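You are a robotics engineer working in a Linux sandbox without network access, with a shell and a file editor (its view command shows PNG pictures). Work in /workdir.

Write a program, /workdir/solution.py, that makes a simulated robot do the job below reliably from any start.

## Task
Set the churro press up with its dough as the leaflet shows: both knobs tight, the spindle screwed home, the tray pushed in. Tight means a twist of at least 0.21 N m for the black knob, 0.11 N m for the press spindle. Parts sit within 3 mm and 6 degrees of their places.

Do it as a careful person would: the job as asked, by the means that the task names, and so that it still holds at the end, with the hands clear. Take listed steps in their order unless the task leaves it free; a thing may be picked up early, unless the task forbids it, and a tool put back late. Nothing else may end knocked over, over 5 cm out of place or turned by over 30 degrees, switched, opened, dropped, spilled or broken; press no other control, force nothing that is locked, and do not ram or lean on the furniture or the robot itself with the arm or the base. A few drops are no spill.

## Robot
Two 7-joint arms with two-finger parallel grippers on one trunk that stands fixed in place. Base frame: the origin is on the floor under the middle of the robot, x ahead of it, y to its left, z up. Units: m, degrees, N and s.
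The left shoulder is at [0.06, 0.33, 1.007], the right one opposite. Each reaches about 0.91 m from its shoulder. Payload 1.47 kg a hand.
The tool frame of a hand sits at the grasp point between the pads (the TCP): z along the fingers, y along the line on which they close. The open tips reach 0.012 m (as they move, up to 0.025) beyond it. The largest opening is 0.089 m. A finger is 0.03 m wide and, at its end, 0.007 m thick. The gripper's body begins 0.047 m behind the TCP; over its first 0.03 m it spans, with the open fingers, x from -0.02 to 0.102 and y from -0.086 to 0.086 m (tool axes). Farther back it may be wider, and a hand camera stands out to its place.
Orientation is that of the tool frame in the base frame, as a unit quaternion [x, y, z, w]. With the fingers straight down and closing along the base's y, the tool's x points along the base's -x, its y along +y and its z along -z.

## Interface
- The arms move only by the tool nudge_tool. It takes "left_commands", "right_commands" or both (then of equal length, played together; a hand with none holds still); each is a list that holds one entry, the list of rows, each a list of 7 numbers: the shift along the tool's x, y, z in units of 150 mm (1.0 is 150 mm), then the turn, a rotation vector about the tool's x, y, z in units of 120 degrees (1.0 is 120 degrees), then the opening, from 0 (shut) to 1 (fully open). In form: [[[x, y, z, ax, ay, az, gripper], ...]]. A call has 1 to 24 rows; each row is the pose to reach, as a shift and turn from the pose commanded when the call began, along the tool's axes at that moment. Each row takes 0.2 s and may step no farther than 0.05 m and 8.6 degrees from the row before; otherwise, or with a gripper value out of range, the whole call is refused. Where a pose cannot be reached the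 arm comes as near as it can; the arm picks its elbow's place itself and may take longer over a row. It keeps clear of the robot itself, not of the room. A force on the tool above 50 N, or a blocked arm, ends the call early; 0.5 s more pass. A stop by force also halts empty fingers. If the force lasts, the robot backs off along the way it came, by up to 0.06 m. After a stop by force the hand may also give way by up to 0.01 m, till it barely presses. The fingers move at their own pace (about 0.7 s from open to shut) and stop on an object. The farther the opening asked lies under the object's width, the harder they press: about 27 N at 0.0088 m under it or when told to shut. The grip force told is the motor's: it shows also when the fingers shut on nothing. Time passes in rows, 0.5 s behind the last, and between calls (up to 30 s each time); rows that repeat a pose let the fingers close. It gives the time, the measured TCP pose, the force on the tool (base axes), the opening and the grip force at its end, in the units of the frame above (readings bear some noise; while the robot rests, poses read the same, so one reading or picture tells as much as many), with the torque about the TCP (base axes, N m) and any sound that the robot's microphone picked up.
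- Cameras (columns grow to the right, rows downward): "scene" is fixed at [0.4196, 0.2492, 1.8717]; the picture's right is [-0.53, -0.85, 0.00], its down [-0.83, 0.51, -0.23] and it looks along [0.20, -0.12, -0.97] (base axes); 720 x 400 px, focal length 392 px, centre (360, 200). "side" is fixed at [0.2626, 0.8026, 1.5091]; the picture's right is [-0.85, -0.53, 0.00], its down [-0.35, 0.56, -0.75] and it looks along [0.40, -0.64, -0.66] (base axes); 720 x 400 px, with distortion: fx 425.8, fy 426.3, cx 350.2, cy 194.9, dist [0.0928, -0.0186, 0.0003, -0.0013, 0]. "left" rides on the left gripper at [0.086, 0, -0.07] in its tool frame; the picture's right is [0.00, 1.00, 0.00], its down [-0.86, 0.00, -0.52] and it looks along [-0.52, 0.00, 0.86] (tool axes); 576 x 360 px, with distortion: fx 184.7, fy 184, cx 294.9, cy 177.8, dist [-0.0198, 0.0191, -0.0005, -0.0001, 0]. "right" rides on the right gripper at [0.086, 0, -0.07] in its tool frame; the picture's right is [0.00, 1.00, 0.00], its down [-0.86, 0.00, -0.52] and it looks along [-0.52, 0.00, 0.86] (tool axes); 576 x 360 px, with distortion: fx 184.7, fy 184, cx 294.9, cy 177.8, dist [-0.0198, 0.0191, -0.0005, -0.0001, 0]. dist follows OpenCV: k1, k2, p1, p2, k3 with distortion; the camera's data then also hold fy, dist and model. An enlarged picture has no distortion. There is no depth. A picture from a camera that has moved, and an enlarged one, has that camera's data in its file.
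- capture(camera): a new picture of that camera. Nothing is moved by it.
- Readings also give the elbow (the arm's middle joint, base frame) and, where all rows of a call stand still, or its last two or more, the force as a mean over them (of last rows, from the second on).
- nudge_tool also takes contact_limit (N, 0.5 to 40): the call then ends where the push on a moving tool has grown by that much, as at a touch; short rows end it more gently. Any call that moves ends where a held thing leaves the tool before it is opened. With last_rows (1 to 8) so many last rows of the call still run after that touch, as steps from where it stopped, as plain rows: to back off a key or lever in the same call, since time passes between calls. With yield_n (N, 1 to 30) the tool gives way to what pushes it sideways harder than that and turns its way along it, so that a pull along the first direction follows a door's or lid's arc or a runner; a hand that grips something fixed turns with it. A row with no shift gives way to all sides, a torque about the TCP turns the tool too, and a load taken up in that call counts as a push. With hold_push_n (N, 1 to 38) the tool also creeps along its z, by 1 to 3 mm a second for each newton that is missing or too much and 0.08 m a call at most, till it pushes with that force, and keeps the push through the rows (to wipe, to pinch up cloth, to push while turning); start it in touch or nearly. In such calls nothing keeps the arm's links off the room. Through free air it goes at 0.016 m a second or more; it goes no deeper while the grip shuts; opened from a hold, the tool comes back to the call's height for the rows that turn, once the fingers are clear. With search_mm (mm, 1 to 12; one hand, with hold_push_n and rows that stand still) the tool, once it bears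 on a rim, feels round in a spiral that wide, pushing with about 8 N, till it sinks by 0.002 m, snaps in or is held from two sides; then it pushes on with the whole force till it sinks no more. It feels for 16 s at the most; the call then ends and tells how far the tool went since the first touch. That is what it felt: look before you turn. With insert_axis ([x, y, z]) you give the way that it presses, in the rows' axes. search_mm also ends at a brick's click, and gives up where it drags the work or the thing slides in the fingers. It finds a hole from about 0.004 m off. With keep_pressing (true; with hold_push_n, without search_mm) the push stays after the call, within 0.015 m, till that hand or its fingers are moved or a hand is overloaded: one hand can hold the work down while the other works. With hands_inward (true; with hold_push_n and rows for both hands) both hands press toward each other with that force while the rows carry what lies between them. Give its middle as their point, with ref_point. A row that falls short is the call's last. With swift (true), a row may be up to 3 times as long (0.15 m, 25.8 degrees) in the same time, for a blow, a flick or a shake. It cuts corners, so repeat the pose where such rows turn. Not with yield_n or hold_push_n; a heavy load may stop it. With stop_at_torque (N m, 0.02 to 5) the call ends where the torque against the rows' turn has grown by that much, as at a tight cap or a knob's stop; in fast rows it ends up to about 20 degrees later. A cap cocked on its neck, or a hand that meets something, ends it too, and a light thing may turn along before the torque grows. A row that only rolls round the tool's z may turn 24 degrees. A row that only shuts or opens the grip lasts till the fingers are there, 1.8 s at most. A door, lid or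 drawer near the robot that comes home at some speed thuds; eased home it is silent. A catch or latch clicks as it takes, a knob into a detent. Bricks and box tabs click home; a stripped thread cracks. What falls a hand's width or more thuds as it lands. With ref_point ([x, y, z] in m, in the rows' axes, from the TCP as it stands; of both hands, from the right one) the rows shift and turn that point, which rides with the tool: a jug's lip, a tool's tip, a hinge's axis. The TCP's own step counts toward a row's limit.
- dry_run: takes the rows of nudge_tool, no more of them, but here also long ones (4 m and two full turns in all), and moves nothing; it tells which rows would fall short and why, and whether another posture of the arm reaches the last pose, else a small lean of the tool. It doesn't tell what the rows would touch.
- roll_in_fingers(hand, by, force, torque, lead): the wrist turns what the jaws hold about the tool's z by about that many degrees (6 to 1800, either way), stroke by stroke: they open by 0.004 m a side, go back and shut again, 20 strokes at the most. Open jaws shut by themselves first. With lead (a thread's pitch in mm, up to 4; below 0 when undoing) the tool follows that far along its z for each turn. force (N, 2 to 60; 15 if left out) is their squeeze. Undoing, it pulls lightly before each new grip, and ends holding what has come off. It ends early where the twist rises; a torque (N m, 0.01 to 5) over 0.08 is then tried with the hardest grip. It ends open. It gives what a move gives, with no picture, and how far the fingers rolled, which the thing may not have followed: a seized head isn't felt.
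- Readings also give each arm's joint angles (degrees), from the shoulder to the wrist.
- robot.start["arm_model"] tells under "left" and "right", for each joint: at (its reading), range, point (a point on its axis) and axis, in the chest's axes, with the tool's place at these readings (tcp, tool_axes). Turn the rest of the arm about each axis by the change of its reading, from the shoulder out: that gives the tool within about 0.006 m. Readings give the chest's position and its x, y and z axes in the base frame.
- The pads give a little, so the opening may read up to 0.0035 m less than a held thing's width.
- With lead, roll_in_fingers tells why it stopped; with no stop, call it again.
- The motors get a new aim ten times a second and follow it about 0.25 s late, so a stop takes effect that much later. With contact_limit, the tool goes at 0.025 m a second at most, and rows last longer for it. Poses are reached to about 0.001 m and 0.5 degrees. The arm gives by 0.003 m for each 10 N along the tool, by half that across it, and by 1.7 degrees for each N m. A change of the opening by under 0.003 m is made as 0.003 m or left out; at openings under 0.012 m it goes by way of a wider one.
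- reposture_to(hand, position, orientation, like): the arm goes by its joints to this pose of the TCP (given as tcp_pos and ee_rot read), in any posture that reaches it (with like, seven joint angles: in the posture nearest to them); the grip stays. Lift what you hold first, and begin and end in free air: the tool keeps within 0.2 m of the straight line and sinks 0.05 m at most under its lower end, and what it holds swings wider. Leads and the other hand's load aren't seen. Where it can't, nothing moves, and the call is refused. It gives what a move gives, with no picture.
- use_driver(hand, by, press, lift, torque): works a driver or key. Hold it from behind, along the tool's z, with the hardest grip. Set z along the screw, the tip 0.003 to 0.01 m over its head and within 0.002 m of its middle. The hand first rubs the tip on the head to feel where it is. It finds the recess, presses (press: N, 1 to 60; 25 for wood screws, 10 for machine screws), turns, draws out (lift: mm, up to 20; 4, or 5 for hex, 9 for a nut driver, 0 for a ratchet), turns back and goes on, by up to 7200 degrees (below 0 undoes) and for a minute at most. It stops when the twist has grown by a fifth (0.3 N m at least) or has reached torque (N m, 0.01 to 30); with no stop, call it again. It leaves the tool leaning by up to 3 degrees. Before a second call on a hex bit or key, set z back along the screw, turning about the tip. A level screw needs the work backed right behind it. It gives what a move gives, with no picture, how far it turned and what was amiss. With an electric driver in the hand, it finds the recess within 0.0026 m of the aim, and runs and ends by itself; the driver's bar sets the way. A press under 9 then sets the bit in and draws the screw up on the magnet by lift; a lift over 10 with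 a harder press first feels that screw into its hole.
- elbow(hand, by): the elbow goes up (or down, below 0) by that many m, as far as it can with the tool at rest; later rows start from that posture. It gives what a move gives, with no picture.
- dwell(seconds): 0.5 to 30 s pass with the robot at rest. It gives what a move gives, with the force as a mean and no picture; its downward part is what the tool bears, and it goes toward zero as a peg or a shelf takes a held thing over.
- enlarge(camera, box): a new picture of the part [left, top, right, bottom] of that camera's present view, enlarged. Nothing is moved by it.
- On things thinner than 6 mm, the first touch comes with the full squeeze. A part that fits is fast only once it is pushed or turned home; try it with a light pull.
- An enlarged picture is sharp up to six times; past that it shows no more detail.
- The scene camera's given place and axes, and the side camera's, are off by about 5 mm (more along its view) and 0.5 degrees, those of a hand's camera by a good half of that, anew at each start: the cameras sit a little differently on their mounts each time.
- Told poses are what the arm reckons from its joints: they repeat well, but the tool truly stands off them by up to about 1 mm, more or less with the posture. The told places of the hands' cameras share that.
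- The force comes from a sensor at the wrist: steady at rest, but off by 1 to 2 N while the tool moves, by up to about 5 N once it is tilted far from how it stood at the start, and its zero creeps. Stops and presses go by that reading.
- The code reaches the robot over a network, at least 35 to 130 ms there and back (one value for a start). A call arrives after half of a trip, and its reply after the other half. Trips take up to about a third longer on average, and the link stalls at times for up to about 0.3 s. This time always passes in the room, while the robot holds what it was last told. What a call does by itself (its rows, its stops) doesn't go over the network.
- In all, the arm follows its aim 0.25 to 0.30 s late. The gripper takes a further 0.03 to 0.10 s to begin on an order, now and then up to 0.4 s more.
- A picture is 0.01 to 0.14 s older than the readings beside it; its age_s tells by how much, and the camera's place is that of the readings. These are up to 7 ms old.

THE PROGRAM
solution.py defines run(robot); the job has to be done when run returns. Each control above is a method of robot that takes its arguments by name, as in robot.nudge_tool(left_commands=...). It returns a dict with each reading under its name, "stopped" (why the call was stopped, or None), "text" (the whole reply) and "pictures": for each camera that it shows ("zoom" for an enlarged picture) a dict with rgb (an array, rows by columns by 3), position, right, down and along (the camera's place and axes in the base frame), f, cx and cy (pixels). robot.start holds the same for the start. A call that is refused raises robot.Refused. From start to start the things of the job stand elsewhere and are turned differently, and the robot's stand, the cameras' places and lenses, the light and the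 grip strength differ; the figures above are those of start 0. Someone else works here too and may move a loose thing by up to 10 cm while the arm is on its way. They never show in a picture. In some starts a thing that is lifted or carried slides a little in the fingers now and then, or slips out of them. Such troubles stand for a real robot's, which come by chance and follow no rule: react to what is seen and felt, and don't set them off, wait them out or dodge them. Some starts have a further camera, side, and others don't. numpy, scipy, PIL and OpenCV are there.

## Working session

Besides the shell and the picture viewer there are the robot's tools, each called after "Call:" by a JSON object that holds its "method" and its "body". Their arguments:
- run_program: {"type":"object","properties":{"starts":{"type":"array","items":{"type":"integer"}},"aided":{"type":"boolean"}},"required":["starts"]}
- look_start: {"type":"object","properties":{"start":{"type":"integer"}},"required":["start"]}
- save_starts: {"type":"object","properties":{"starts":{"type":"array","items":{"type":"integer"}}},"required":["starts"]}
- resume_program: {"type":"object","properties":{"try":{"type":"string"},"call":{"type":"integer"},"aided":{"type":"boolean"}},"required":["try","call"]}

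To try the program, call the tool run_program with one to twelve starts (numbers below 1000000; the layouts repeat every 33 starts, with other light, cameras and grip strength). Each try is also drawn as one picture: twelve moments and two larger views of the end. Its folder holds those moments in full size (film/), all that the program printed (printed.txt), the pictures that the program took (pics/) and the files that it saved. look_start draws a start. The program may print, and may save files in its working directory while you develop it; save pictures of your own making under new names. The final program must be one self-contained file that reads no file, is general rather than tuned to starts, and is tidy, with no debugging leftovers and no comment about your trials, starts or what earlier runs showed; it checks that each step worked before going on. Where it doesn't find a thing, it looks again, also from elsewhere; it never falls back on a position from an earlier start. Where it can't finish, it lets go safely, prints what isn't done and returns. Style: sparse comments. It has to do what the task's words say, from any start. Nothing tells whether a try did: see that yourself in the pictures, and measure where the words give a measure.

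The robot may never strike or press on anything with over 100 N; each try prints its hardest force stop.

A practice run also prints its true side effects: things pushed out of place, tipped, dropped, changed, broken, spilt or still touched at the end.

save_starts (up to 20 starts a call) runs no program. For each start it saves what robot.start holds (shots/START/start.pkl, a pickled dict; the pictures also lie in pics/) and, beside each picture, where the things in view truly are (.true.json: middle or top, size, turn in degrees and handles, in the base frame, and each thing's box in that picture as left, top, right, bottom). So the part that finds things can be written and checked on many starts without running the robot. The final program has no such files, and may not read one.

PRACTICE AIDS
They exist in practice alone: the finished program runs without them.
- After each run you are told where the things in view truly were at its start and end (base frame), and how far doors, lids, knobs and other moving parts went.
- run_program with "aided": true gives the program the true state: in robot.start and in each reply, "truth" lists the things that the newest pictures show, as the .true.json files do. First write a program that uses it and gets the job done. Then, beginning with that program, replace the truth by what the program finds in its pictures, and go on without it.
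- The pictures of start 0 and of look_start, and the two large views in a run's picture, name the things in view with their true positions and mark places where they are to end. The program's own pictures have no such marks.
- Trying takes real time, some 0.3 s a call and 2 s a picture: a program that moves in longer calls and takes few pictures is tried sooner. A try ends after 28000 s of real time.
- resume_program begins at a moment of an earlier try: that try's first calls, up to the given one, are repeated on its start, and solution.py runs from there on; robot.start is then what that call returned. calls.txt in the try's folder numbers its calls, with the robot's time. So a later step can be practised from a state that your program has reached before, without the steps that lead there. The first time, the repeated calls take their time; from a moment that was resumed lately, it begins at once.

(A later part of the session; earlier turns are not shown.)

```bash
cd /workdir && cat src/d_job.py
```

```text
# ---------------------------------------------------------------- the job

# In mm: where the pads' lowest corners go on the part (height, aside), the part's thickness there, and the
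# openings to come down with, to hold with and to let go with. The leans are in order of preference.
Grip = namedtuple("Grip", "height aside thick wide shut loose leans")
GRIPS = {
    DIE: Grip(22.5, 0, 43, 58, 0, 52, (38, 42, 46)),
    SEAL: Grip(1.6, 25, 5, 18, 0, 13, (38, 42, 46)),
    BARREL: Grip(72, 0, 51, 66, 0, 60, (35, 40, 30, 45)),
    DOUGH: Grip(41, 0, 36, 56, 34, 48, (35, 40, 30, 45)),
    PISTON: Grip(13.5, 0, 16, 32, 0, 22, (30, 35, 25, 40, 45)),
    YOKE: Grip(11.5, 0, 28, 44, 0, 38, (35, 40, 30, 45, 50)),
    KNOB: Grip(2, 0, 30, 44, 0, 38, (42, 46, 38, 50, 34, 54, 30, 58)),
    SPINDLE: Grip(78, 0, 45, 62, 0, 55, (30, 35, 25, 40, 45)),
    TRAY: Grip(4.5, 73.7, 3, 24, 0, 14, (30, 35, 25, 40)),
}
# The height of a part's foot over the stand's, in mm: where it enters, where it is let go, where it belongs.
Levels = namedtuple("Levels", "entry release home")
LEVELS = {
    DIE: Levels(70, 54, 54), SEAL: Levels(88, 85, 75), BARREL: Levels(88, 80, 80), DOUGH: Levels(180, 144, 88),
    PISTON: Levels(180, 169.5, 146), YOKE: Levels(200, 180.5, 180.5), KNOB: Levels(200, 198, 190.5),
    SPINDLE: Levels(206, 203, 178), TRAY: Levels(20, 14, 14),
}
# Pitch in mm, length in degrees, the hand's stroke in degrees, the pads' height in mm, and the twist to reach.
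Thread = namedtuple("Thread", "pitch length stroke height tight")
THREADS = {KNOB: Thread(1.25, 2160, 60, 5, 0.3), SPINDLE: Thread(6.0, 1440, 90, 80, 0.17)}
CRUISE = TABLE + 0.23


def tool_on(pose, grip, heading, lean, side=1):
    """The tool's pose for this grip on a part that stands upright."""
    corner = upright(pose.p, heading).at(0, side * grip.aside * MM, grip.height * MM).p
    return grip_pose(corner, heading, lean, grip.thick * MM)


class Thing:
    """A loose thing with its pose on the table, or a fitted part with its seat in the stand's frame."""

    def __init__(self, shape, floor=0):
        self.shape, self.floor = shape, TABLE + floor * MM
        self.pose = self.seat = None
        self.turned = 0.0


class Job:
    def __init__(self, robot):
        self.robot = robot
        self.left, self.right = Hand(robot, "left"), Hand(robot, "right")
        self.stand, self.block, self.dish = Thing(STAND), Thing(BLOCK), Thing(DISH)
        self.die, self.seal, self.barrel = Thing(DIE, 14), Thing(SEAL), Thing(BARREL)
        self.dough, self.piston, self.yoke = Thing(DOUGH, 4), Thing(PISTON), Thing(YOKE)
        self.knobs, self.spindle, self.tray = [Thing(KNOB), Thing(KNOB)], Thing(SPINDLE, 4), Thing(TRAY)
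        self.things = [self.stand, self.block, self.dish, self.die, self.seal, self.barrel, self.dough,
                       self.piston, self.yoke, *self.knobs, self.spindle, self.tray]

    def scenery(self, but=()):
        return [(t.shape, self.stand.pose @ t.seat if t.seat else t.pose)
                for t in self.things if (t.pose or t.seat) and t not in but]

    def fitted(self, stand, but=None):
        return [(t.shape, stand @ t.seat) for t in self.things if t.seat and t is not but]

    @property
    def headroom(self):
        """A height over the table at which the empty hand passes over everything."""
        return 0.35 if self.spindle.seat else 0.27

    # ------------------------------------------------------------ finding

    def locate(self, view, thing):
        """Updates a loose thing's pose if the picture shows it."""
        shape, found = thing.shape, []
        rivals = [pose for other, pose in self.scenery(but=[thing]) if other.colour == shape.colour]
        for score, pose in view.patches(shape, thing.floor, 4):
            if score > 0.4 and all(apart(pose.p, rival.p) > 0.025 for rival in rivals):
                large = shape.size > 0.1
                fit = view.fit(shape, pose, 0.022 if large else 0.008, 6 if large else 45, doubt=(20, 20, 4, 0, 0, 20),
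                               others=self.fitted(pose) if thing is self.stand else ())
                if fit.match > max(0.5, 1.2 - score):
                    found.append((score + fit.match - (2 * apart(pose.p, thing.pose.p) if thing.pose else 0), fit.pose))
        if found:
            pose = max(found, key=lambda item: item[0])[1]
            thing.pose = upright([*pose.p[:2], thing.floor], pose.heading)
        return bool(found)

    def look_over(self, hand, place, size):
        """Looks down on a place from high above; tells which loose things it saw."""
        heading = hand.facing(place)
        for back in np.arange(0.1, 0.3, 0.02):
            goal = Pose(np.r_[(place - back * ahead(heading))[:2], TABLE + self.headroom], leaning(heading, 35))
            if hand.chain.slack(goal) > 0.05:
                break
        self.take_turn(hand)
        hand.travel(goal)
        view = hand.look(np.r_[place[:2], TABLE], size)
        return [t for t in self.things if not t.seat and self.locate(view, t)]

    def find(self, hand, thing):
        side = 1 if hand is self.left else -1
        places = [(thing.pose.p, 0.32)] if thing.pose else []
        places += [(np.array([x, 0.1 + side * y, TABLE]), 0.36) for x, y in ((0.68, 0.25), (0.62, 0.1), (0.7, 0.4))]
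        for place, size in places:
            if thing in self.look_over(hand, place, size):
                if apart(place, thing.pose.p) < 0.1 or thing in self.look_over(hand, thing.pose.p, 0.32):
                    return
        raise Failed(f"the {thing.shape.name} is not to be seen standing on the table")

    def take_turn(self, hand):
        """Parks the other hand and lifts this one clear of everything."""
        self.park(self.right if hand is self.left else self.left)
        self.rise(hand)

    @staticmethod
    def rise(hand):
        if hand.pose.p[2] < CRUISE + 0.04:
            hand.go(hand.pose.raised(CRUISE + 0.05 - hand.pose.p[2]))

    def park(self, hand):
        goal = Pose(np.array([0.47, 0.5 if hand is self.left else -0.42, TABLE + 0.32]), leaning(0, 25))
        if np.linalg.norm(hand.pose.p - goal.p) > 0.02:
            self.rise(hand)
            hand.travel(goal)

    def calibrate(self, hand):
        """Finds how the hand's camera is mounted, from several views of the stand."""
        hand.mount = ORIGIN
        self.find(hand, self.stand)
        stand, views = self.stand.pose, []
        hole = stand.at(z=SHELF * MM).p
        for swing, least in ((0, 31), (-40, 25), (0, 52), (40, 40)):
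            for lean in range(least, 60, 3):
                eye = Pose(hole, leaning(hand.facing(hole) + swing, lean) @ LENS.R).at(z=-0.03 - self.headroom)
                goal = eye @ LENS.inverse()
                if hand.chain.slack(goal) > 0.03:
                    break
            hand.go(goal)
            views.append(hand.look(hole, 0.22))
        fits = [view.fit(STAND, stand, 0.018, 3, 0.009, FREE, self.fitted(stand)) for view in views]
        for _ in range(2):
            mount, stand, _ = solve_mount(views, fits)
            fits = [View(view.picture, mount, view.tool, view.gap).fit(STAND, stand, 0.004, doubt=FREE, others=self.fitted(stand)) for view in views]
            fits = [Fit(view.eye @ mount.inverse() @ view.eye.inverse() @ fit.pose, fit.match) for view, fit in zip(views, fits)]
        hand.mount, hand.stand, error = solve_mount(views, fits)
        if error > 0.8 or min(fit.match for fit in fits) < 0.55:
            raise Retry("the views of the stand disagree")

    def sight_stand(self, hand, others=()):
        """Measures the stand afresh, if enough of it shows from where the hand is."""
        view = hand.look(hand.stand.at(-0.01, 0, SHELF * MM).p, 0.21)
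        others = self.fitted(hand.stand) + list(others)
        if len(view.outline(STAND, hand.stand, others)[0]) >= 80:
            fit = view.refine(STAND, hand.stand, others=others)
            if fit.match < 0.6:
                fit = max(fit, view.fit(STAND, hand.stand, 0.008, 1.5, others=others), key=lambda f: f.match)
            if fit.match < 0.35:
                hand.stand = None
                raise Retry("the stand is not where it was")
            if fit.match > 0.6:
                self.stand.pose = hand.stand = upright([*fit.pose.p[:2], hand.stand.p[2]], fit.pose.heading)
        return hand.stand

    # ------------------------------------------------------------ taking

    def plan(self, hand, thing, seat):
        """The grip with most room and reach at both ends: lean, side, heading at the table, heading at the seat."""
        shape, grip = thing.shape, GRIPS[thing.shape]
        around = self.scenery(but=[thing, self.block, self.dish] if thing.floor > TABLE else [thing])
        posts = [(STAND, hand.stand)] if shape in (DIE, SEAL, BARREL) else []
        sweep = (0, -30) if shape in THREADS else (0,)

        def rated(pose, heading, lean, side, gap, scenery):
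            tool = tool_on(pose, grip, heading, lean, side)
            room = min(clearance(tool, gap * MM, scenery), hand.chain.slack(tool.raised(0.03)) - 0.015, 0.018)
            return room - 2e-5 * abs(wrapped(heading - hand.facing(pose.p)))

        def near(pose, step):
            first = hand.facing(pose.p) + wrapped(pose.heading - hand.facing(pose.p), step)
            return first + step * np.arange(-(70 // step), 70 // step + 1)

        plans = []
        for (rank, lean), side in itertools.product(enumerate(grip.leans), (1, -1) if shape is SEAL else (1,)):
            if shape in (YOKE, TRAY):
                pairs = [([thing.pose.heading + turn], [seat.heading + turn])
                         for turn in (range(-70, 71, 10) if shape is YOKE else [90])]
            else:
                ends = seat.heading + np.arange(-8, 9, 2) if posts else near(seat, 5)
                pairs = [(near(thing.pose, shape.period or 5), ends)]
            for starts, ends in pairs:
                room, start = max((rated(thing.pose, h, lean, side, grip.wide, around), h) for h in starts)
                space, end = max((min(rated(seat, h + s, lean, side, grip.loose, posts) for s in sweep), h) for h in ends)
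                plans.append((min(room, space + 0.006) + 0.1 * (room + space) - 0.001 * rank, lean, side, start, end))
        return max(plans)[1:]

    def take(self, hand, thing, seat):
        """Grips a part; gives its pose in the tool's frame and the heading it is to be set down with."""
        if not hand.stand:
            self.calibrate(hand)
        self.find(hand, thing)
        shape, grip = thing.shape, GRIPS[thing.shape]
        entry = hand.stand @ seat.raised((LEVELS[shape].entry - LEVELS[shape].home) * MM)
        lean, side, start, end = self.plan(hand, thing, entry)
        pose, above = thing.pose.raised(hand.stand.p[2] - TABLE), shape.height - grip.height * MM
        goal = tool_on(pose, grip, start, lean, side)
        hand.set_gap(grip.wide * MM)
        hand.go(goal.raised(CRUISE + 0.03 - goal.p[2]))
        hand.go(goal.raised(above + 0.02), step=0.025)
        pose = self.sight_loose(hand, shape, pose, 0.012)
        goal = tool_on(pose, grip, start + wrapped(pose.heading - thing.pose.heading) * (shape.period > 0), lean, side)
        hand.go(goal.raised(above + 0.006))
        hand.move(goal, step=0.005, contact_limit=5)
        if hand.pose.p[2] > goal.p[2] + 0.002:
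            raise Retry(f"the fingers met something on the way to the {shape.name}")
        pose = self.sight_loose(hand, shape, pose, 0.004)
        goal = tool_on(pose, grip, hand.heading, lean, side)
        if apart(goal.p, hand.pose.p) > 1.2 * MM:
            hand.move(goal, step=0.005, contact_limit=5)
        hand.set_gap(grip.shut * MM)
        if not self.holds(hand, shape):
            raise Retry(f"the fingers missed the {shape.name}")
        hand.load = shape, hand.pose
        if not shape.period:
            pose = upright(pose.p, hand.heading)
        heading = entry.heading if shape.period == 180 else wrapped(end - hand.heading + pose.heading)
        return hand.pose.inverse() @ pose, heading

    @staticmethod
    def holds(hand, shape):
        return hand.squeeze > 1.2 and abs(hand.gap / MM - GRIPS[shape].thick) < min(4, GRIPS[shape].thick / 2)

    @staticmethod
    def sight_loose(hand, shape, pose, reach):
        fit = hand.look(pose.raised(shape.height * 0.8).p, shape.width * 1.3 + 2 * reach).fit(shape, pose, reach, 5)
        if fit.match < 0.5:
            raise Retry(f"the {shape.name} is not where it was")
        return upright([*fit.pose.p[:2], pose.p[2]], fit.pose.heading)

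    def sight_held(self, hand, shape, held, others=()):
        """Measures how the part sits in the fingers; if it has slid, then downward."""
        if not self.holds(hand, shape):
            raise Retry(f"the {shape.name} has left the fingers")
        pose, shape = hand.pose @ held, SQUEEZED_DOUGH if shape is DOUGH else shape
        view = hand.look(pose.at(z=shape.height * 0.8).p, shape.width * 1.3 + 0.016)
        fit = view.level(shape, pose, -np.arange(0, 0.02, 0.004), (1, 1, 5, 0, 1.5, 2), others)
        if abs(fit.pose.p[2] - pose.p[2]) < 0.0025:
            fit = view.refine(shape, pose, (2, 2, 0, 0, 0.3, 2), others)
        if fit.match < 0.4:
            raise Retry(f"the {shape.name} is not in the fingers as it was")
        return hand.pose.inverse() @ fit.pose

    # ------------------------------------------------------------ placing

    def carry(self, hand, thing, seat, held, heading):
        """Lifts a part and carries it high over its seat."""
        shape = thing.shape
        hand.go(hand.pose.raised(0.035), step=0.01)
        held = self.sight_held(hand, shape, held)
        hand.go(hand.pose.raised(CRUISE - (hand.pose @ held).p[2]), step=0.025)
        hand.go(upright([*(hand.stand @ seat).p[:2], CRUISE], heading) @ held.inverse(), step=0.025)
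        return held

    def insert(self, hand, thing, seat, held, heading):
        """Lines the part up over its seat and lowers it; where it meets a rim, it tries again."""
        shape, levels = thing.shape, LEVELS[thing.shape]

        def foot(height):
            return upright((hand.stand @ seat).p, heading).raised(height * MM - seat.p[2])

        for _ in range(3):
            for height in (levels.entry + 14, levels.entry + 7):
                held = self.sight_held(hand, shape, held)
                self.sight_stand(hand, [(shape, hand.pose @ held)])
                hand.go(foot(height) @ held.inverse(), step=0.02)
            hand.settle(held.p, foot(levels.entry + 2.5).p)
            hand.move(hand.pose.raised(foot(levels.release - 3).p[2] - hand.pose.world(held.p)[2]),
                      step=0.003, contact_limit=5)
            missing = hand.pose.world(held.p)[2] - foot(levels.release).p[2]
            log("MISSING", shape.name, round(missing / MM, 1))
            if self.start_thread(hand, hand.pose.world(held.p)) if shape in THREADS else missing < 0.003:
                thing.turned = 30.0
                return hand.pose @ held
            hand.go(hand.pose.raised(0.018 + foot(levels.entry).p[2] - hand.pose.world(held.p)[2]), step=0.005)
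        raise Retry(f"the {shape.name} does not go into its place")

    @staticmethod
    def start_thread(hand, axis):
        """Gives a part its first turn; tells whether it then holds against a light pull."""
        hand.swing(axis, -30, -UP * 0.3 * MM, hand.opening)
        before = hand.pose
        holds = hand.move(before.raised(0.006), step=0.002, contact_limit=4) and hand.gap > 0.01
        if holds:
            hand.move(before, step=0.002)
        return holds

    def sight_fitted(self, hand, thing, seat):
        """Where a part sits on the stand, in the stand's frame."""
        shape = thing.shape
        stand = self.sight_stand(hand, [(shape, hand.stand @ seat)] if not thing.seat else ())
        pose, others = stand @ seat, [(STAND, stand)] + self.fitted(stand, but=thing)
        view = hand.look(pose.at(z=shape.height).p, shape.width * 1.3 + 0.016)
        if shape in THREADS:
            pose = view.sweep(shape, pose, 0.003, 30, 0, others)
        fit = view.level(shape, pose, np.arange(-0.004, 0.013, 0.004), (2, 2, 5, 0.5, 0.5, 10), others)
        return Fit(stand.inverse() @ fit.pose, fit.match)

    @staticmethod
    def let_go(hand):
        loose = GRIPS[hand.load[0]].loose * MM
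        hand.set_gap(loose)
        hand.load = None
        hand.go(hand.pose.raised(0.04), step=0.02)

    def fit_part(self, hand, thing, seat):
        shape = thing.shape
        held, heading = self.take(hand, thing, seat)
        held = self.carry(hand, thing, seat, held, heading)
        pose = self.insert(hand, thing, seat, held, heading)
        self.let_go(hand)
        hand.set_gap(max(GRIPS[shape].loose, 50) * MM)
        if shape in THREADS:
            seat = hand.stand.inverse() @ upright([*(hand.stand @ seat).p[:2], pose.p[2]], pose.heading)
        fit = self.sight_fitted(hand, thing, seat)
        log("SEATED", shape.name, fp(fit.pose), (fit.pose.p - seat.p) / MM, round(fit.match, 2))
        if fit.match < 0.4 or apart(fit.pose.p, seat.p) > 0.003 or abs(fit.pose.p[2] - seat.p[2]) > 0.005:
            log("DOUBT", shape.name)
            fit = Fit(seat, 0)
        thing.seat = upright([*fit.pose.p[:2], fit.pose.p[2] if shape in THREADS else seat.p[2]], fit.pose.heading)

    # ------------------------------------------------------------ screwing

    def screw(self, hand, thing):
        """Runs a part down its thread, stroke by stroke, and tightens it."""
        shape, thread = thing.shape, THREADS[thing.shape]
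        grip = GRIPS[shape]._replace(height=thread.height)
        self.take_turn(hand)
        if not hand.stand:
            self.calibrate(hand)

        def height():
            return LEVELS[shape].home * MM + thread.pitch * MM * max(0.0, thread.length - thing.turned) / 360

        def tool(heading):
            return tool_on(upright([*axis[:2], hand.stand.p[2] + height()]), grip, heading, lean)

        axis = (hand.stand @ thing.seat).p
        first, middle, last = (hand.facing(axis) + side * thread.stroke / 2 for side in (1, 0, -1))
        for lean in range(30, 58, 2):
            if min(map(hand.chain.slack, (tool(first).raised(0.03), tool(last), tool(middle).raised(0.06)))) > 0.025:
                break
        hand.set_gap(grip.wide * MM)
        if apart(hand.pose.p, axis) > 0.02:
            hand.go(tool(middle).raised(0.06).moved(-0.1 * ahead(middle)))
        hand.go(tool(middle).raised(0.06))
        fit = self.sight_fitted(hand, thing, upright([*thing.seat.p[:2], height()]))
        if fit.match < 0.4:
            raise Retry(f"the {shape.name} is not to be seen on its thread")
        pose = hand.stand @ fit.pose
        axis = pose.p
        goal = tool(first - (first - pose.heading) % shape.period)
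        hand.go(goal.raised(0.03))
        if hand.move(goal, step=0.005, contact_limit=5):
            raise Retry(f"the fingers met something on the way to the {shape.name}")
        zero, twist, firm = hand.twist(axis, 1), 0.0, 0
        while firm < 2:
            before, rest = hand.heading, thread.length - thing.turned
            room = wrapped(before - last)
            if room < 2:
                turn = wrapped(first - before)
                hand.swing(axis, turn, tool(first).p - hand.pose.swung(UP * turn, axis).p, grip.loose * MM)
                zero = hand.twist(axis, 1)
                continue
            turn, step = (2.5, 2.5) if twist > 0.4 * thread.tight else (room, 7.8) if rest > 200 else (44, 2)
            turn = min(turn, room)
            stopped = hand.swing(axis, -turn, -UP * thread.pitch * MM * turn / 360, 0, step,
                                 **({"stop_at_torque": 0.14} if turn > 2.5 else {}))
            thing.turned += wrapped(before - hand.heading)
            if stopped or step < 7.8:
                twist = hand.twist(axis, 6) - zero
                firm += twist > thread.tight
                log("TWIST", round(thing.turned), round(twist, 3), stopped and "stop")
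            if not self.holds(hand, shape) or rest < -360:
                raise Retry(f"the {shape.name} does not follow the fingers")
        hand.set_gap(grip.loose * MM)
        hand.go(hand.pose.raised(0.03), step=0.015)
        hand.go(tool(middle).raised(0.06))
        home = upright([*thing.seat.p[:2], LEVELS[shape].home * MM])
        fit = self.sight_fitted(hand, thing, home)
        log("SCREWED", shape.name, fp(fit.pose), round(fit.match, 2), round(thing.turned))
        thing.seat = upright(home.p, fit.pose.heading)
        hand.go(hand.pose.moved(-0.1 * ahead(middle)))

    # ------------------------------------------------------------ the tray

    def push_tray(self, hand, thing, seat):
        """Sets the tray down between the rails, a little short of the backstop, and pushes it in."""
        held, _ = self.take(hand, thing, seat)

        def tool(x, y, z):
            return hand.stand.at(x, y, z) @ held.inverse()

        hand.go(hand.pose.raised(0.04), step=0.01)
        held = self.sight_held(hand, TRAY, held)
        for y in (hand.stand.local(hand.pose.world(held.p))[1], 0):
            hand.go(tool(-0.124, y, 0.04), step=0.02)
        held = self.sight_held(hand, TRAY, held)
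        hand.go(tool(-0.124, 0, 0.027), step=0.01)
        hand.move(tool(seat.p[0] - 0.02, 0, 0.027), step=0.005, contact_limit=4)
        held = self.sight_held(hand, TRAY, held, [(STAND, hand.stand)])
        self.sight_stand(hand, [(TRAY, hand.pose @ held)])
        hand.settle(held.p, hand.stand.at(seat.p[0] - 0.02, 0, 0.023).p)
        hand.move(hand.pose.raised(-0.014), step=0.003, contact_limit=3)
        log("DOWN", fp(hand.stand.inverse() @ hand.pose @ held))
        hand.move(hand.pose.moved(hand.stand.R @ [0.002, 0, 0.001]))
        hand.move(hand.pose.moved(hand.stand.R @ [0.024, 0, 0]), step=0.002, contact_limit=3.5)
        log("TRAY", fp(hand.stand.inverse() @ hand.pose @ held))
        self.let_go(hand)
        fit = self.sight_fitted(hand, thing, seat)
        log("SEATED", "tray", fp(fit.pose), (fit.pose.p - seat.p) / MM, round(fit.match, 2))
        thing.seat = seat

    # ------------------------------------------------------------ the whole

    def steps(self):
        left, right = self.left, self.right

        def seat(thing, x=0.0, y=0.0):
            return upright(np.array([x, y, LEVELS[thing.shape].home]) * MM)

        for hand, thing in ((left, self.die), (left, self.seal), (left, self.barrel), (right, self.dough),
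                            (left, self.piston), (right, self.yoke)):
            yield f"fit the {thing.shape.name}", functools.partial(self.fit_part, hand, thing, seat(thing))
        for knob, side, y in zip(self.knobs, ("left", "right"), (POST, -POST)):
            yield f"put the {side} knob on", functools.partial(self.fit_part, right, knob, seat(knob, y=y))
        for knob, side in zip(self.knobs, ("left", "right")):
            yield f"tighten the {side} knob", functools.partial(self.screw, left, knob)
        yield "put the spindle in", lambda: self.fit_part(
            left, self.spindle, seat(self.spindle, *self.yoke.seat.p[:2] / MM))
        yield "screw the spindle home", functools.partial(self.screw, left, self.spindle)
        yield "push the tray in", functools.partial(self.push_tray, right, self.tray, seat(self.tray, x=-29.5))

    def put_back(self, hand):
        """Empties a hand: what it still holds goes back to where it was taken from."""
        if hand.load and self.holds(hand, hand.load[0]):
            shape, origin = hand.load
            if apart(hand.pose.p, origin.p) > 0.01:
                level = CRUISE + origin.p[2] - TABLE + 0.012
                hand.go(hand.pose.raised(level - hand.pose.p[2]), step=0.02)
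                hand.go(origin.raised(level - origin.p[2]), step=0.025)
                hand.go(origin.raised(0.045), step=0.025)
            hand.move(origin.raised(-0.002), step=0.004, contact_limit=3)
        if hand.load:
            self.let_go(hand)
        elif hand.squeeze > 1.2:
            hand.set_gap(hand.gap + 0.01)
        self.rise(hand)

    def persist(self, step):
        for _ in range(4):
            try:
                return step()
            except Retry as trouble:
                print(f"Starting over on this step: {trouble}.")
                log("RETRY", trouble)
                for hand in (self.left, self.right):
                    self.put_back(hand)
        raise Failed("four attempts went wrong")
```

```bash
cd /workdir && cat src/z_debug.py build.py full.py sm.sh ev.sh lg.sh fm2.py dev.py; ls; ls tries* 2>/dev/null | tail -30
```

```text
# ---------------------------------------------------------------- development only
import pickle, base64, traceback, os, time
np.set_printoptions(precision=2, suppress=True, linewidth=200)
LOG = open('log.txt', 'w'); CALLS = [0]; PIC = [0]
def log(*a): print(f'[{CALLS[0]}]', *a, file=LOG, flush=True)
def fp(P): return f'{P.p / MM} h{P.heading:.1f} t{P.tilt:.1f}'
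class Spy:
    def __init__(s, robot): s.r = robot; s.start = robot.start; s.Refused = robot.Refused
    def __getattr__(s, n):
        f = getattr(s.r, n)
        def g(**k):
            r = f(**k); CALLS[0] += 1
            side = k.get('hand') or k.get('camera') or ('left' if 'left_commands' in k else 'right' if 'right_commands' in k else None)
            if n != 'enlarge':
                for sd in ([side] if side in ('left', 'right') else ['left']):
                    if f'{sd}_tcp_pos' in r:
                        log(n, sd[0], np.array(r[f'{sd}_tcp_pos']) / MM, 'F', np.array(r[f'{sd}_contact_force']), 'M', r[f'{sd}_moment'], 'gap', round(r[f'{sd}_finger_gap'] / MM, 1), r[f'{sd}_grip_force'], 'q', np.array(r[f'{sd}_joint angles']).round().astype(int), {a: b for a, b in k.items() if isinstance(b, (int, float))} or '', r['stopped'] or '', [l for l in r['text'].split('\n') if 'sound' in l or 'heard' in l] or '')
            for t in (r.get('truth') or []) if WATCH and n != 'dwell' else []:
                if t['name'] in WATCH: log('  TRUTH', t['name'], t['centre'], t['yaw'], t['tilt'], t['foot_top_z'])
            return r
        return g
WATCH = []
import inspect
def logged(method):
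    def g(s, shape, pose, *a, **k):
        f = method(s, shape, pose, *a, **k)
        caller = inspect.stack(0)[1].function
        if caller not in ('locate', 'fit', 'level', 'g') and not (caller == '<listcomp>' and method.__name__ == 'refine'):
            b = inspect.signature(method).bind(s, shape, pose, *a, **k); b.apply_defaults(); others = b.arguments['others']
            PIC[0] += 1; name = f'f{PIC[0]:03d}_{shape.name.split()[-1]}'
            log('FIT', name, caller, method.__name__, 'match %.2f' % f.match, fp(f.pose), 'd', (f.pose.p - pose.p) / MM)
            im = (255 * (s.picture['rgb'] / 255.) ** 0.7).astype(np.uint8)
            P, n = s.outline(shape, f.pose, others)
            for u in s.project(f.pose.world(P)): cv2.circle(im, tuple(int(a) for a in np.round(u * 16)), 12, (255, 0, 255), -1, cv2.LINE_AA, 4)
            cv2.imwrite(name + '.jpg', im[..., ::-1])
            pickle.dump(dict(picture=s.picture, eye=tuple(s.eye), tool=s.tool and tuple(s.tool), gap=s.gap, pose=tuple(pose), fit=tuple(f.pose), args=[v for n, v in b.arguments.items() if n not in ('self', 'shape', 'pose', 'others')], others=[(a.name, tuple(b)) for a, b in others]), open(name + '.pkl', 'wb'))
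        return f
    return g
View.fit, View.level, View.refine = logged(View.fit), logged(View.level), logged(View.refine)
def snap(hand, name, point=None, size=None):
    v = hand.look(point, size); cv2.imwrite(name + '.jpg', (255 * (v.picture['rgb'] / 255.) ** 0.7).astype(np.uint8)[..., ::-1]); return v
def checkpoint(job, name):
    T = lambda p: None if p is None else tuple(p)
    keep = {k: v for k, v in job.robot.start.items() if k in ('arm_model', 'chest position', 'chest axes')}
    keep['pictures'] = {s: {k: (np.zeros(v.shape[:2] + (0,)) if k == 'rgb' else v) for k, v in job.robot.start['pictures'][s].items()} for s in ('left', 'right')}
    d = dict(call=CALLS[0], start=keep, hands=[(T(h.mount), T(h.stand), h.opening, {k: v for k, v in h.state.items() if k.startswith(h.side)}) for h in (job.left, job.right)], things=[(T(t.pose), T(t.seat)) for t in job.things], turned=[t.turned for t in job.things])
    pickle.dump(d, open(f'cp_{name}.pkl', 'wb')); log('CHECKPOINT', name)
def make_job(robot):
    robot = Spy(robot)
    if not RESUME: return Job(robot)
    d = pickle.loads(base64.b64decode(RESUME)); CALLS[0] = d['call']; P = lambda p: None if p is None else Pose(*p)
    robot.start = {**d['hands'][0][3], **d['hands'][1][3], **robot.start, **d['start']}
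    job = Job(robot)
    for h, (m, s, o, _) in zip((job.left, job.right), d['hands']): h.mount, h.stand, h.opening = P(m), P(s), o
    for t, (p, s) in zip(job.things, d['things']): t.pose, t.seat = P(p), P(s)
    for t, a in zip(job.things, d.get("turned", [])): t.turned = a
    return job
NAMES = dict(die='star die', seal='barrel seal', barrel='press barrel', dough='chilled dough', piston='press piston', yoke='press yoke', knob='black knob', spindle='press spindle', tray='catch tray')
def watching(method):
    def g(s, hand, thing, *a, **k):
        WATCH[:] = [NAMES[thing.shape.name]]
        return method(s, hand, thing, *a, **k)
    return g
Job.take, Job.screw = watching(Job.take), watching(Job.screw)
import sys,base64,pickle,glob
# build.py [exp.py [run_dir checkpoint]]
s=''.join(open(f'/workdir/src/{f}.py').read().rstrip('\n')+'\n\n\n' for f in('a_geom','b_shapes','b_view','c_arm','d_job')).rstrip('\n')+'\n'
if len(sys.argv)>1:
    r=''
    if len(sys.argv)>2:
        d=glob.glob(f'/workdir/runs/{sys.argv[2]}*')[0]; b=open(f'{d}/cp_{sys.argv[3]}.pkl','rb').read(); r=base64.b64encode(b).decode(); print(d,'call',pickle.loads(b)['call'])
    s+=open('/workdir/src/z_debug.py').read()+f'RESUME={r!r}\n'+open(sys.argv[1]).read()
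open('/workdir/solution.py','w').write(s); compile(s,'s','exec')
def run(robot):
    job=make_job(robot)
    try:
        for i,(name,step) in enumerate(job.steps()):
            if i<FIRST: continue
            log('STEP',i,name,job.left.state.get('clock'),job.right.state.get('clock')); job.persist(step); checkpoint(job,str(i))
        for h in (job.left,job.right): job.park(h)
        log('DONE')
    except Exception: log(traceback.format_exc())
FIRST=0
#!/bin/bash
# sm.sh RUN : summary
for d in $(ls -d /workdir/runs/$1_start* | sort -t t -k3 -n); do echo "== $(basename $d) $(grep STEP $d/log.txt | tail -1 | cut -d' ' -f3-)"; grep -E "RETRY|DOUBT|DONE|Error|Failed|left the tool|thud|crack" $d/log.txt | sed -e 's/ F \[.*gap/ gap/' -e 's/ q \[[^]]*\]//' | cut -c1-${2:-150} | head -${3:-8}; done
#!/bin/bash
# ev.sh RUN_startN from to : compact log lines between calls
awk -v a=$2 -v b=$3 '{n=substr($1,2)+0} n>=a && n<=b' /workdir/runs/$1/log.txt | sed -e 's/ q \[[^]]*\]//' -e 's/ M \[[^]]*\]//' -e 's/nudge_tool //' -e 's/stopped in row \([0-9]*\) ([a-z]* hand):/STOP\1/' -e 's/; the commanded pose.*//' -e 's/TRUTH [a-z]* [a-z]*/T/' -e 's/the force on the tool changed.*//' -e "s/{'contact_limit': \([0-9.]*\)}/cl\1/" -e 's/sight_//' -e 's/, /,/g' -e 's/  */ /g' | awk '$2=="T"{k=substr($0,index($0," T")); if(k in seen)next; seen[k]=1} {print}' | cut -c1-${4:-125}
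#!/bin/bash
# lg.sh RUN : compact log
cat /workdir/runs/$1*/log.txt | sed -e 's/ q \[[^]]*\]//' -e 's/nudge_tool //' -e 's/stopped in row \([0-9]*\) ([a-z]* hand):/STOP\1/' -e 's/; the commanded pose.*//' -e 's/  */ /g' | cut -c1-170
import sys,glob,cv2
from pm import sheet
fs=[]
for p in sys.argv[2:]:
    r,n=p.split(':'); a,b=r.split('_'); fs+=sorted(glob.glob(f'/workdir/runs/{a}_start{b}/{n}*.jpg'))
sheet('/tmp/m.png',int(sys.argv[1]),[cv2.resize(cv2.imread(f)[...,::-1],(432,270),interpolation=cv2.INTER_AREA) for f in fs],[f.split('start')[-1][:-4] for f in fs])
import pickle,sys,glob,os
for f in ('a_geom','b_shapes','b_view','c_arm'): exec(open(f'/workdir/src/{f}.py').read())
from pm import sheet
np.set_printoptions(precision=2,suppress=True,linewidth=160)
def draw(v,items,k=1):
    im=cv2.resize(v.picture['rgb'],None,fx=k,fy=k,interpolation=cv2.INTER_CUBIC)
    im=(255*(im/255.)**0.7).astype(np.uint8)
    for i,(sh,po) in enumerate(items):
        P,n=v.outline(sh,po,[x for j,x in enumerate(items) if j!=i])
        for u in v.project(po.p+P@po.R.T): cv2.circle(im,tuple(int(a) for a in np.round(((u+.5)*k-.5)*16)),12,(255,0,255),-1,cv2.LINE_AA,4)
    return im
def mk(d,mount=ORIGIN):
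    return View(d['picture'],mount,Pose(*d['tool']) if d.get('tool') is not None else None,d.get('gap'))
STARTS=[0,2,4,6,9,11,12,14,16,19,21,22]
def load(s): return pickle.load(open(f'/workdir/runs/008_start{s}/views.pkl','rb'))
SHAPES={s.name:s for s in(STAND,BLOCK,DIE,SEAL,BARREL,DISH,DOUGH,PISTON,YOKE,KNOB,SPINDLE,TRAY)}
def rec(run,name):
    f=glob.glob(f'/workdir/runs/{run}*/{name}*.pkl')[0]; d=pickle.load(open(f,'rb'))
    v=View(d['picture'],ORIGIN,d['tool'] and Pose(*d['tool']),d['gap']); v.eye=Pose(*d['eye'])
    v.pose,v.was,v.args,v.others=Pose(*d['pose']),Pose(*d['fit']),d['args'],[(SHAPES[a],Pose(*b)) for a,b in d['others']]
    v.shape=[s for n,s in SHAPES.items() if n.split()[-1]==f[:-4].split('_')[-1]][0]
    return v
def fp(P): return f'{P.p / MM} h{P.heading:.1f} t{P.tilt:.1f}'
import json
def pic(run,n,mount=ORIGIN,gap=0.0887):
    f=glob.glob(f'/workdir/runs/{run}*/pics/{n}*.png')[0]; d=json.load(open(f[:-4]+'.json')); d['rgb']=cv2.imread(f)[...,::-1].copy()
    v=View(d,mount); v.tool=View(d).eye@LENS.inverse(); v.gap=gap; return v
def cp(run,name): return pickle.load(open(glob.glob(f'/workdir/runs/{run}*/cp_{name}.pkl')[0],'rb'))
base0.py
build.py
dev.py
e1.py
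e10.py
e11.py
e12.py
e13.py
e2.py
e3.py
e4.py
e5.py
e6.py
e7.py
e8.py
e9.py
ev.sh
exp1.py
fm.py
fm2.py
full.py
k0.py
lg.sh
mont.py
pics
pm.py
runs
shots
sm.sh
solution.py
src
start0
t1.py
t1.txt
t2.py
t3.py
t4.py
t5.py
t6.py
t7.py
t8.py
v0.py
```

View /workdir/start0/pics/000_side.png

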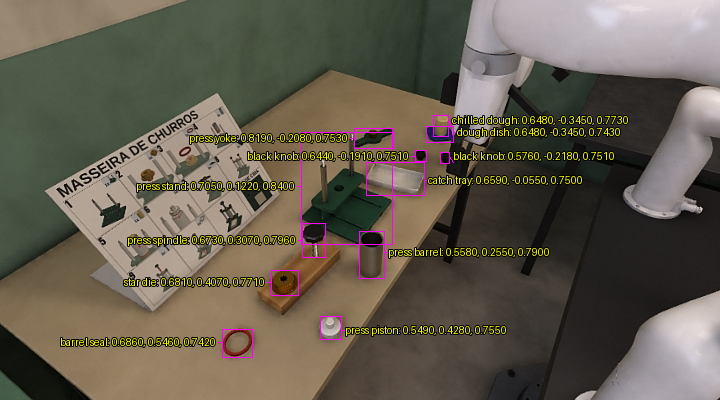

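```bash
cd /workdir && ls runs | tail -30; ls runs/027_start6 | head -30; bash sm.sh 027 130 6; nproc; free -g
```

```text
018_start6
018_start7
019_start0
019_start10
019_start4
019_start6
019_start8
020_start0
020_start10
020_start4
020_start6
020_start8
021_start0
022_start0
023_start0
024_start0
025_start0
026_start0
027_start1
027_start10
027_start11
027_start12
027_start2
027_start3
027_start4
027_start5
027_start6
027_start7
027_start8
027_start9
calls.txt
cp_0.pkl
cp_1.pkl
cp_2.pkl
cp_3.pkl
cp_4.pkl
cp_5.pkl
f001_stand.jpg
f001_stand.pkl
f002_stand.jpg
f002_stand.pkl
f003_stand.jpg
f003_stand.pkl
f004_stand.jpg
f004_stand.pkl
f005_stand.jpg
f005_stand.pkl
f006_stand.jpg
f006_stand.pkl
f007_stand.jpg
f007_stand.pkl
f008_stand.jpg
f008_stand.pkl
f009_stand.jpg
f009_stand.pkl
f010_stand.jpg
f010_stand.pkl
f011_stand.jpg
f011_stand.pkl
f012_stand.jpg
== 027_start1 12 push the tray in 2162.3 369.4
[51] RETRY the seal is not where it was
[1604] DONE
== 027_start2   log('STEP',i,name,job.left.state.get('clock'),job.right.state.get('clock')); job.persist(step); checkpoint(job,str(i))
[149] DOUBT dough
[967] nudge_tool l [692.  134.1 972.5] gap 0.0 17.3 {'stop_at_torque': 0.14} stopped in row 13 (left hand): the held thing left th
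[972] RETRY the knob does not follow the fingers
[1777] RETRY the knob does not follow the fingers
[2369] RETRY the knob does not follow the fingers
[3903] RETRY the knob does not follow the fingers
== 027_start3 12 push the tray in 2112.4 405.7
[56] nudge_tool l [572.9 449.3 801.1] gap 0.0 22.0  stopped in row 4 (left hand): the held thing left the tool; the commanded pose
[56] RETRY the left hand did not get there (stopped in row 4 (left hand): the held thing left the tool; the commanded pose is now 
[71] RETRY the seal is not in the fingers as it was
[1470] DONE
== 027_start4 12 push the tray in 2235.9 358.3
[1567] nudge_tool l [738.7 389.  884.1] gap 0.0 21.9  stopped in row 5 (left hand): the held thing left the tool; the commanded po
[1567] RETRY the left hand did not get there (stopped in row 5 (left hand): the held thing left the tool; the commanded pose is no
[1721] DONE
== 027_start5 12 push the tray in 4513.0 349.8
[156] DOUBT dough
[1685] RETRY the knob does not follow the fingers
[3786] DONE
== 027_start6   log('STEP',i,name,job.left.state.get('clock'),job.right.state.get('clock')); job.persist(step); checkpoint(job,str(i))
[235] nudge_tool r [ 572.9 -176.5  999.5] gap 0.0 22.5  stopped in row 9 (right hand): the held thing left the tool; the commanded
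[235] RETRY the right hand did not get there (stopped in row 9 (right hand): the held thing left the tool; the commanded pose is n
[243] RETRY the knob is not where it was
[250] RETRY the knob is not where it was
[257] RETRY the knob is not where it was
    raise Failed("four attempts went wrong")
== 027_start7 12 push the tray in 1549.3 363.4
[1077] DONE
== 027_start8 12 push the tray in 3066.3 421.7
[145] nudge_tool r [703.8 145.6 951.4] gap 34.0 0.2 {'contact_limit': 5} stopped in row 15 (right hand): the held thing left the t
[150] DOUBT dough
[259] RETRY the knob is not where it was
[269] RETRY the knob is not where it was
[279] RETRY the knob is not where it was
[2312] DONE
== 027_start9 12 push the tray in 5803.9 429.6
[57] nudge_tool l [618.9 449.1 801.2] gap 0.0 20.2  stopped in row 4 (left hand): the held thing left the tool; the commanded pose
[57] RETRY the left hand did not get there (stopped in row 4 (left hand): the held thing left the tool; the commanded pose is now 
[313] RETRY the knob does not go into its place
[3655] RETRY the knob does not follow the fingers
[4987] DONE
== 027_start10   log('STEP',i,name,job.left.state.get('clock'),job.right.state.get('clock')); job.persist(step); checkpoint(job,str(i))
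[56] RETRY the seal is not in the fingers as it was
[106] nudge_tool l [564.4 306.1 967. ] gap 0.0 19.6  stopped in row 4 (left hand): the held thing left the tool; the commanded pos
[106] RETRY the left hand did not get there (stopped in row 4 (left hand): the held thing left the tool; the commanded pose is now
    raise Failed(f"the {thing.shape.name} is not to be seen standing on the table")
<run_path>.Failed: the barrel is not to be seen standing on the table
== 027_start11 12 push the tray in 1735.7 377.4
[53] nudge_tool l [604.8 505.8 799.5] gap 0.0 20.4  stopped in row 4 (left hand): the held thing left the tool; the commanded pose
[53] RETRY the left hand did not get there (stopped in row 4 (left hand): the held thing left the tool; the commanded pose is now 
[62] RETRY the seal is not where it was
[172] DOUBT dough
[1191] DONE
== 027_start12 12 push the tray in 2880.1 414.4
[142] RETRY the dough is not in the fingers as it was
[157] nudge_tool r [ 608.6 -333.2  830.3] gap 35.9 0.1  stopped in row 3 (right hand): the held thing left the tool; the commanded
[157] RETRY the right hand did not get there (stopped in row 3 (right hand): the held thing left the tool; the commanded pose is n
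[2349] DONE
2
               total        used        free      shared  buff/cache   available
Mem:               3           0           3           0           0           3
Swap:              0           0           0
```

```bash
cd /workdir && grep -E "TWIST|SCREWED" runs/027_start7/log.txt | awk '{printf "%s %s %s %s| ", $2=="TWIST"?"":$2, $3,$4,$5} END{print ""}' | cut -c1-2500; echo; bash lg.sh 027_start7 | awk '{n=substr($1,2)+0} n>=330 && n<=372' | grep -v TRUTH | cut -c1-150
```

```text
 2062 -0.012 None|  2077 0.026 None|  2121 0.026 None|  2137 0.076 None|  2163 0.037 stop|  2172 -0.046 stop|  2173 -0.009 stop|  2179 -0.159 stop|  2180 0.023 stop|  2181 -0.029 stop|  2186 0.066 stop|  2186 -0.041 stop|  2187 -0.184 stop|  2188 -0.104 stop|  2188 -0.046 stop|  2193 -0.165 stop|  2193 -0.026 stop|  2193 0.006 stop|  2194 -0.016 stop|  2194 0.141 stop|  2196 0.305 None|  2197 0.412 None| SCREWED knob [ 0.12|  2064 0.034 None|  2080 0.106 None|  2124 0.03 None|  2140 0.041 None|  2162 0.042 stop|  2162 0.091 stop|  2170 -0.179 stop|  2170 0.024 stop|  2171 0.098 stop|  2180 0.086 stop|  2180 -0.251 stop|  2181 -0.06 stop|  2182 0.199 stop|  2183 0.348 None|  2185 0.203 None|  2187 0.5 None| SCREWED knob [ 0.34|  280 0.064 stop|  1317 -0.004 None|  1361 0.034 None|  1405 -0.026 None|  1417 -0.061 stop|  1422 -0.095 stop|  1424 -0.107 stop|  1425 -0.104 stop|  1427 -0.095 stop|  1428 -0.009 stop|  1428 -0.097 stop|  1428 -0.094 stop|  1430 -0.113 stop|  1431 -0.121 stop|  1431 -0.107 stop|  1432 -0.103 stop|  1433 -0.131 stop|  1434 -0.129 stop|  1435 -0.0 stop|  1435 0.032 stop|  1436 -0.026 stop|  1436 -0.057 stop|  1437 -0.041 stop|  1438 -0.006 stop|  1439 -0.011 stop|  1439 0.002 stop|  1440 0.022 stop|  1440 -0.047 stop|  1440 -0.056 stop|  1441 -0.035 stop|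  1442 -0.054 stop|  1443 -0.036 stop|  1443 -0.005 stop|  1444 -0.124 stop|  1445 -0.069 stop|  1446 -0.006 stop|  1446 -0.068 stop|  1446 -0.076 stop|  1447 -0.066 stop|  1448 -0.127 stop|  1448 -0.048 stop|  1449 -0.078 stop|  1450 -0.056 stop|  1451 -0.063 stop|  1451 -0.019 stop|  1452 -0.043 stop|  1452 0.627 None|  1454 0.785 None| SCREWED spindle [ -0.45| 

[330] l [742.7 186.6 968.3] F [ 0.8 -1.5 0.3] M [-0.09, -0.04, 0.05] gap 30.4 27.7 {'stop_at_torque': 0.14} 
[331] l [740.7 190.3 968.3] F [0.2 0.2 0. ] M [-0.01, 0.04, 0.0] gap 38.0 0.2 
[332] l [741.9 187.3 968.7] F [ 0.5 -2. 2.1] M [-0.06, -0.03, 0.04] gap 30.4 28.2 {'stop_at_torque': 0.14} 
[333] l [741.4 191.1 967. ] F [-0.2 0.3 0. ] M [-0.03, -0.02, -0.02] gap 38.0 0.0 
[334] l [742.4 186.9 967.4] F [-2.9 -1.8 0.4] M [-0.04, -0.1, 0.08] gap 30.4 28.1 {'stop_at_torque': 0.14} 
[335] l [741.8 191.4 968.6] F [0. 0.2 0.1] M [-0.02, 0.01, 0.0] gap 38.0 0.1 
[336] l [742.7 186.8 968.5] F [-2.5 -1.2 2. ] M [-0.15, 0.06, 0.07] gap 30.4 27.9 {'stop_at_torque': 0.14} 
[337] l [741.9 191.8 967. ] F [-0.3 0.1 0.1] M [0.0, -0.02, 0.0] gap 38.0 0.0 
[338] l [742.6 186.8 967.1] F [-2.8 -1.2 0.5] M [-0.09, -0.02, 0.05] gap 30.4 28.1 {'stop_at_torque': 0.14} 
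[339] l [742.1 190.7 967.6] F [ 0.2 0.3 -0.1] M [-0.03, 0.03, -0.02] gap 38.0 0.1 
[340] l [742.1 186.9 967.5] F [-1.3 -1.6 0.6] M [-0.08, 0.0, 0.01] gap 30.4 28.1 {'stop_at_torque': 0.14} 
[341] l [741.6 190.9 967.4] F [-0.3 0.1 0. ] M [0.0, -0.03, -0.01] gap 38.0 0.1 
[342] l [742.4 187.2 968.1] F [-2.9 -1.5 1.5] M [-0.1, -0.04, 0.06] gap 30.4 27.6 {'stop_at_torque': 0.14} 
[343] l [742. 191.1 966.7] F [-0.1 0.2 -0.4] M [-0.01, -0.03, -0.02] gap 38.0 0.0 
[344] l [742.6 187. 966.6] F [-0.9 -2.1 0.1] M [-0.03, -0.16, 0.06] gap 30.4 28.4 {'stop_at_torque': 0.14} 
[345] l [741.6 190.9 966.8] F [-0.1 0.4 0.6] M [-0.05, 0.05, -0.02] gap 38.0 0.1 
[346] l [742.3 187. 967.2] F [-0.9 -1.9 1.6] M [-0.07, 0.0, 0.06] gap 30.4 27.4 {'stop_at_torque': 0.14} 
[347] l [742.1 190.8 965.4] F [-0.1 0.2 0. ] M [-0.02, 0.0, -0.01] gap 38.0 0.0 
[348] l [742.5 187. 965.4] F [ 0.1 -1.6 0.1] M [-0.12, -0.09, 0.05] gap 30.4 27.9 {'stop_at_torque': 0.14} 
[349] l [741.1 190.5 967.6] F [-0.2 -0.2 -0.3] M [0.05, -0.02, 0.01] gap 38.0 0.0 
[350] l [741.6 187.6 967.4] F [-2.5 -1.3 0.9] M [-0.07, -0.13, 0.07] gap 30.4 28.3 {'stop_at_torque': 0.14} 
[351] l [741.9 190.2 965.4] F [-0.3 0.1 -0.5] M [-0.02, -0.07, -0.02] gap 38.4 0.0 
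[352] l [742.4 186.8 965.7] F [ 3.4 -2.8 0. ] M [-0.05, -0.09, 0.08] gap 30.4 28.2 {'stop_at_torque': 0.14} 
[353] l [740.9 191.2 966. ] F [-0.3 0.4 -0.3] M [-0.05, -0.06, -0.03] gap 38.0 0.0 
[354] l [741.8 187.7 966.4] F [-3. -1.4 0.3] M [-0.04, -0.12, 0.06] gap 30.4 27.9 {'stop_at_torque': 0.14} 
[355] l [742.2 191. 965.7] F [ 0. 0.5 -0.1] M [-0.04, 0.0, -0.02] gap 38.0 0.1 
[356] l [742.9 186.9 965.9] F [-1.8 -1.7 0.1] M [-0.08, -0.11, 0.06] gap 30.4 28.1 {'stop_at_torque': 0.14} 
[357] l [741.4 190.8 965.8] F [-0.2 0.1 -0.2] M [-0.01, -0.03, -0.01] gap 38.0 0.0 
[358] l [742.2 187. 966.4] F [-1.3 -1.9 1.6] M [-0.06, -0.07, 0.07] gap 30.4 27.9 {'stop_at_torque': 0.14} 
[359] l [741.6 190.8 964.5] F [-0.1 0.2 0. ] M [-0.01, 0.0, -0.01] gap 38.0 0.0 
[360] l [742.5 187. 964.9] F [-0.7 -1.9 0.1] M [-0.01, -0.12, 0.08] gap 30.4 27.8 {'stop_at_torque': 0.14} 
[361] l [741.4 191.1 964.9] F [-0.3 0.3 -0.2] M [-0.02, -0.05, -0.01] gap 38.0 0.0 
[362] l [742.5 187.2 965.4] F [-3.6 -1.2 1.7] M [-0.05, -0.1, 0.07] gap 30.4 27.3 {'stop_at_torque': 0.14} 
[363] l [741.7 192. 964.8] F [ 0.4 0.4 -0.2] M [-0.02, 0.05, 0.02] gap 38.0 0.0 
[364] l [742.1 187.2 964.4] F [-4.5 0.3 0.8] M [-0.09, -0.11, 0.06] gap 30.4 27.8 {'stop_at_torque': 0.14} 
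[365] l [742.6 189.9 964.2] F [-0.1 0.3 -0.3] M [-0.01, -0.02, 0.0] gap 38.0 0.0 
[366] l [743.1 187.4 964.8] F [ 1.5 -1.3 0.4] M [-0.14, -0.11, 0.02] gap 30.4 27.9 {'stop_at_torque': 0.14} 
[367] dwell l [743.1 187.4 964.8] F [ 0.7 -1.6 0.4] M [-0.04, -0.14, -0.01] gap 30.4 27.9 {'seconds': 0.5} 
[368] dwell l [743.1 187.3 964.9] F [ 0.4 -1.7 0.3] M [-0.02, -0.19, -0.02] gap 30.4 27.9 {'seconds': 0.5} 
[369] dwell l [743.1 187.3 964.9] F [ 0.5 -1.6 0.2] M [0.02, -0.2, -0.02] gap 30.4 28.0 {'seconds': 0.5} 
[370] dwell l [743.1 187.3 964.9] F [ 0.6 -1.8 0.4] M [0.07, -0.2, -0.01] gap 30.4 28.3 {'seconds': 0.5} 
[371] dwell l [743.1 187.3 964.9] F [ 0.5 -1.8 0.4] M [0.07, -0.2, -0.01] gap 30.4 27.2 {'seconds': 0.5} 
[371] TWIST 2062 -0.012 None
[372] l [742.7 186.6 964.7] F [ 0. -1.5 0.2] M [0.04, -0.35, 0.03] gap 30.4 28.1 {'stop_at_torque': 0.14} 
```

```bash
cd /workdir && grep -E "TWIST|SCREWED" runs/027_start11/log.txt | awk '{printf "%s %s %s %s| ", $2=="TWIST"?"":$2, $3,$4,$5} END{print ""}' | cut -c1-2500; echo; ls runs/027_start11 | grep -v -E "^f[0-9]|cp_"; cat runs/027_start11/printed.txt | head; sed -n 1,5p runs/027_start11/calls.txt
```

```text
 2055 0.047 None|  2071 0.085 None|  2115 0.019 None|  2131 0.029 None|  2152 -0.08 stop|  2160 0.025 stop|  2167 -0.008 stop|  2167 -0.116 stop|  2173 -0.203 stop|  2174 -0.094 stop|  2175 -0.185 stop|  2176 -0.136 stop|  2177 -0.137 stop|  2178 0.012 stop|  2178 -0.009 stop|  2179 -0.023 stop|  2186 -0.16 stop|  2187 0.012 stop|  2187 0.15 stop|  2188 0.313 None|  2190 0.331 None| SCREWED knob [ 0.53|  2005 -0.007 None|  2021 0.01 None|  2064 -0.041 None|  2080 -0.034 None|  2124 0.007 None|  2140 -0.016 None|  2156 -0.028 stop|  2157 0.07 stop|  2162 0.011 stop|  2163 0.018 stop|  2169 0.063 stop|  2178 0.019 stop|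  2179 -0.056 stop|  2180 -0.019 stop|  2181 -0.039 stop|  2181 -0.035 stop|  2182 0.032 stop|  2186 -0.141 stop|  2187 0.012 stop|  2187 0.048 stop|  2189 -0.083 stop|  2189 0.077 stop|  2191 -0.041 stop|  2191 0.032 stop|  2192 0.098 stop|  2193 0.096 stop|  2193 -0.063 stop|  2194 0.004 stop|  2195 0.068 stop|  2196 0.002 stop|  2196 0.01 stop|  2198 -0.122 stop|  2199 0.067 stop|  2200 -0.082 stop|  2201 -0.128 stop|  2201 0.233 stop|  2202 0.234 None|  2204 0.363 None|  2205 0.441 None| SCREWED knob [ 0.17|  1322 -0.051 None|  1366 -0.096 None|  1368 -0.094 None|  1412 -0.032 None|  1430 -0.225 stop|  1432 -0.272 stop|  1433 -0.257 stop|  1434 -0.258 stop|  1435 -0.247 stop|  1436 -0.22 stop|  1437 -0.254 stop|  1437 -0.225 stop|  1438 -0.215 stop|  1439 -0.209 stop|  1440 -0.231 stop|  1440 -0.255 stop|  1441 -0.113 stop|  1442 -0.263 stop|  1442 -0.219 stop|  1443 -0.171 stop|  1444 -0.237 stop|  1445 -0.233 stop|  1445 -0.228 stop|  1446 -0.185 stop|  1447 -0.22 stop|  1447 -0.226 stop|  1448 -0.225 stop|  1449 -0.271 stop|  1449 -0.218 stop|  1450 -0.14 stop|  1451 -0.193 stop|  1451 -0.176 stop|  1452 -0.139 stop|  1452 -0.141 stop|  1453 -0.119 stop|  1453 -0.187 stop|  1454 -0.212 stop|  1454 -0.09 stop|  1454 -0.187 stop|  1455 -0.173 stop|  1455 -0.145 stop|  1456 -0.218 stop|  1457 -0.131 stop|  1458 0.545 None|  1459 0.368 None| SCREWED spindle [ 0.3| 

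calls.txt
film
film.png
log.txt
pics
printed.txt
solution.py
Starting over on this step: the left hand did not get there (stopped in row 4 (left hand): the held thing left the tool; the commanded pose is now the measured one).
Starting over on this step: the seal is not where it was.
1 3.3 s reposture_to
2 7.4 s reposture_to
3 7.5 s enlarge
4 11.3 s reposture_to
5 11.3 s enlarge
```

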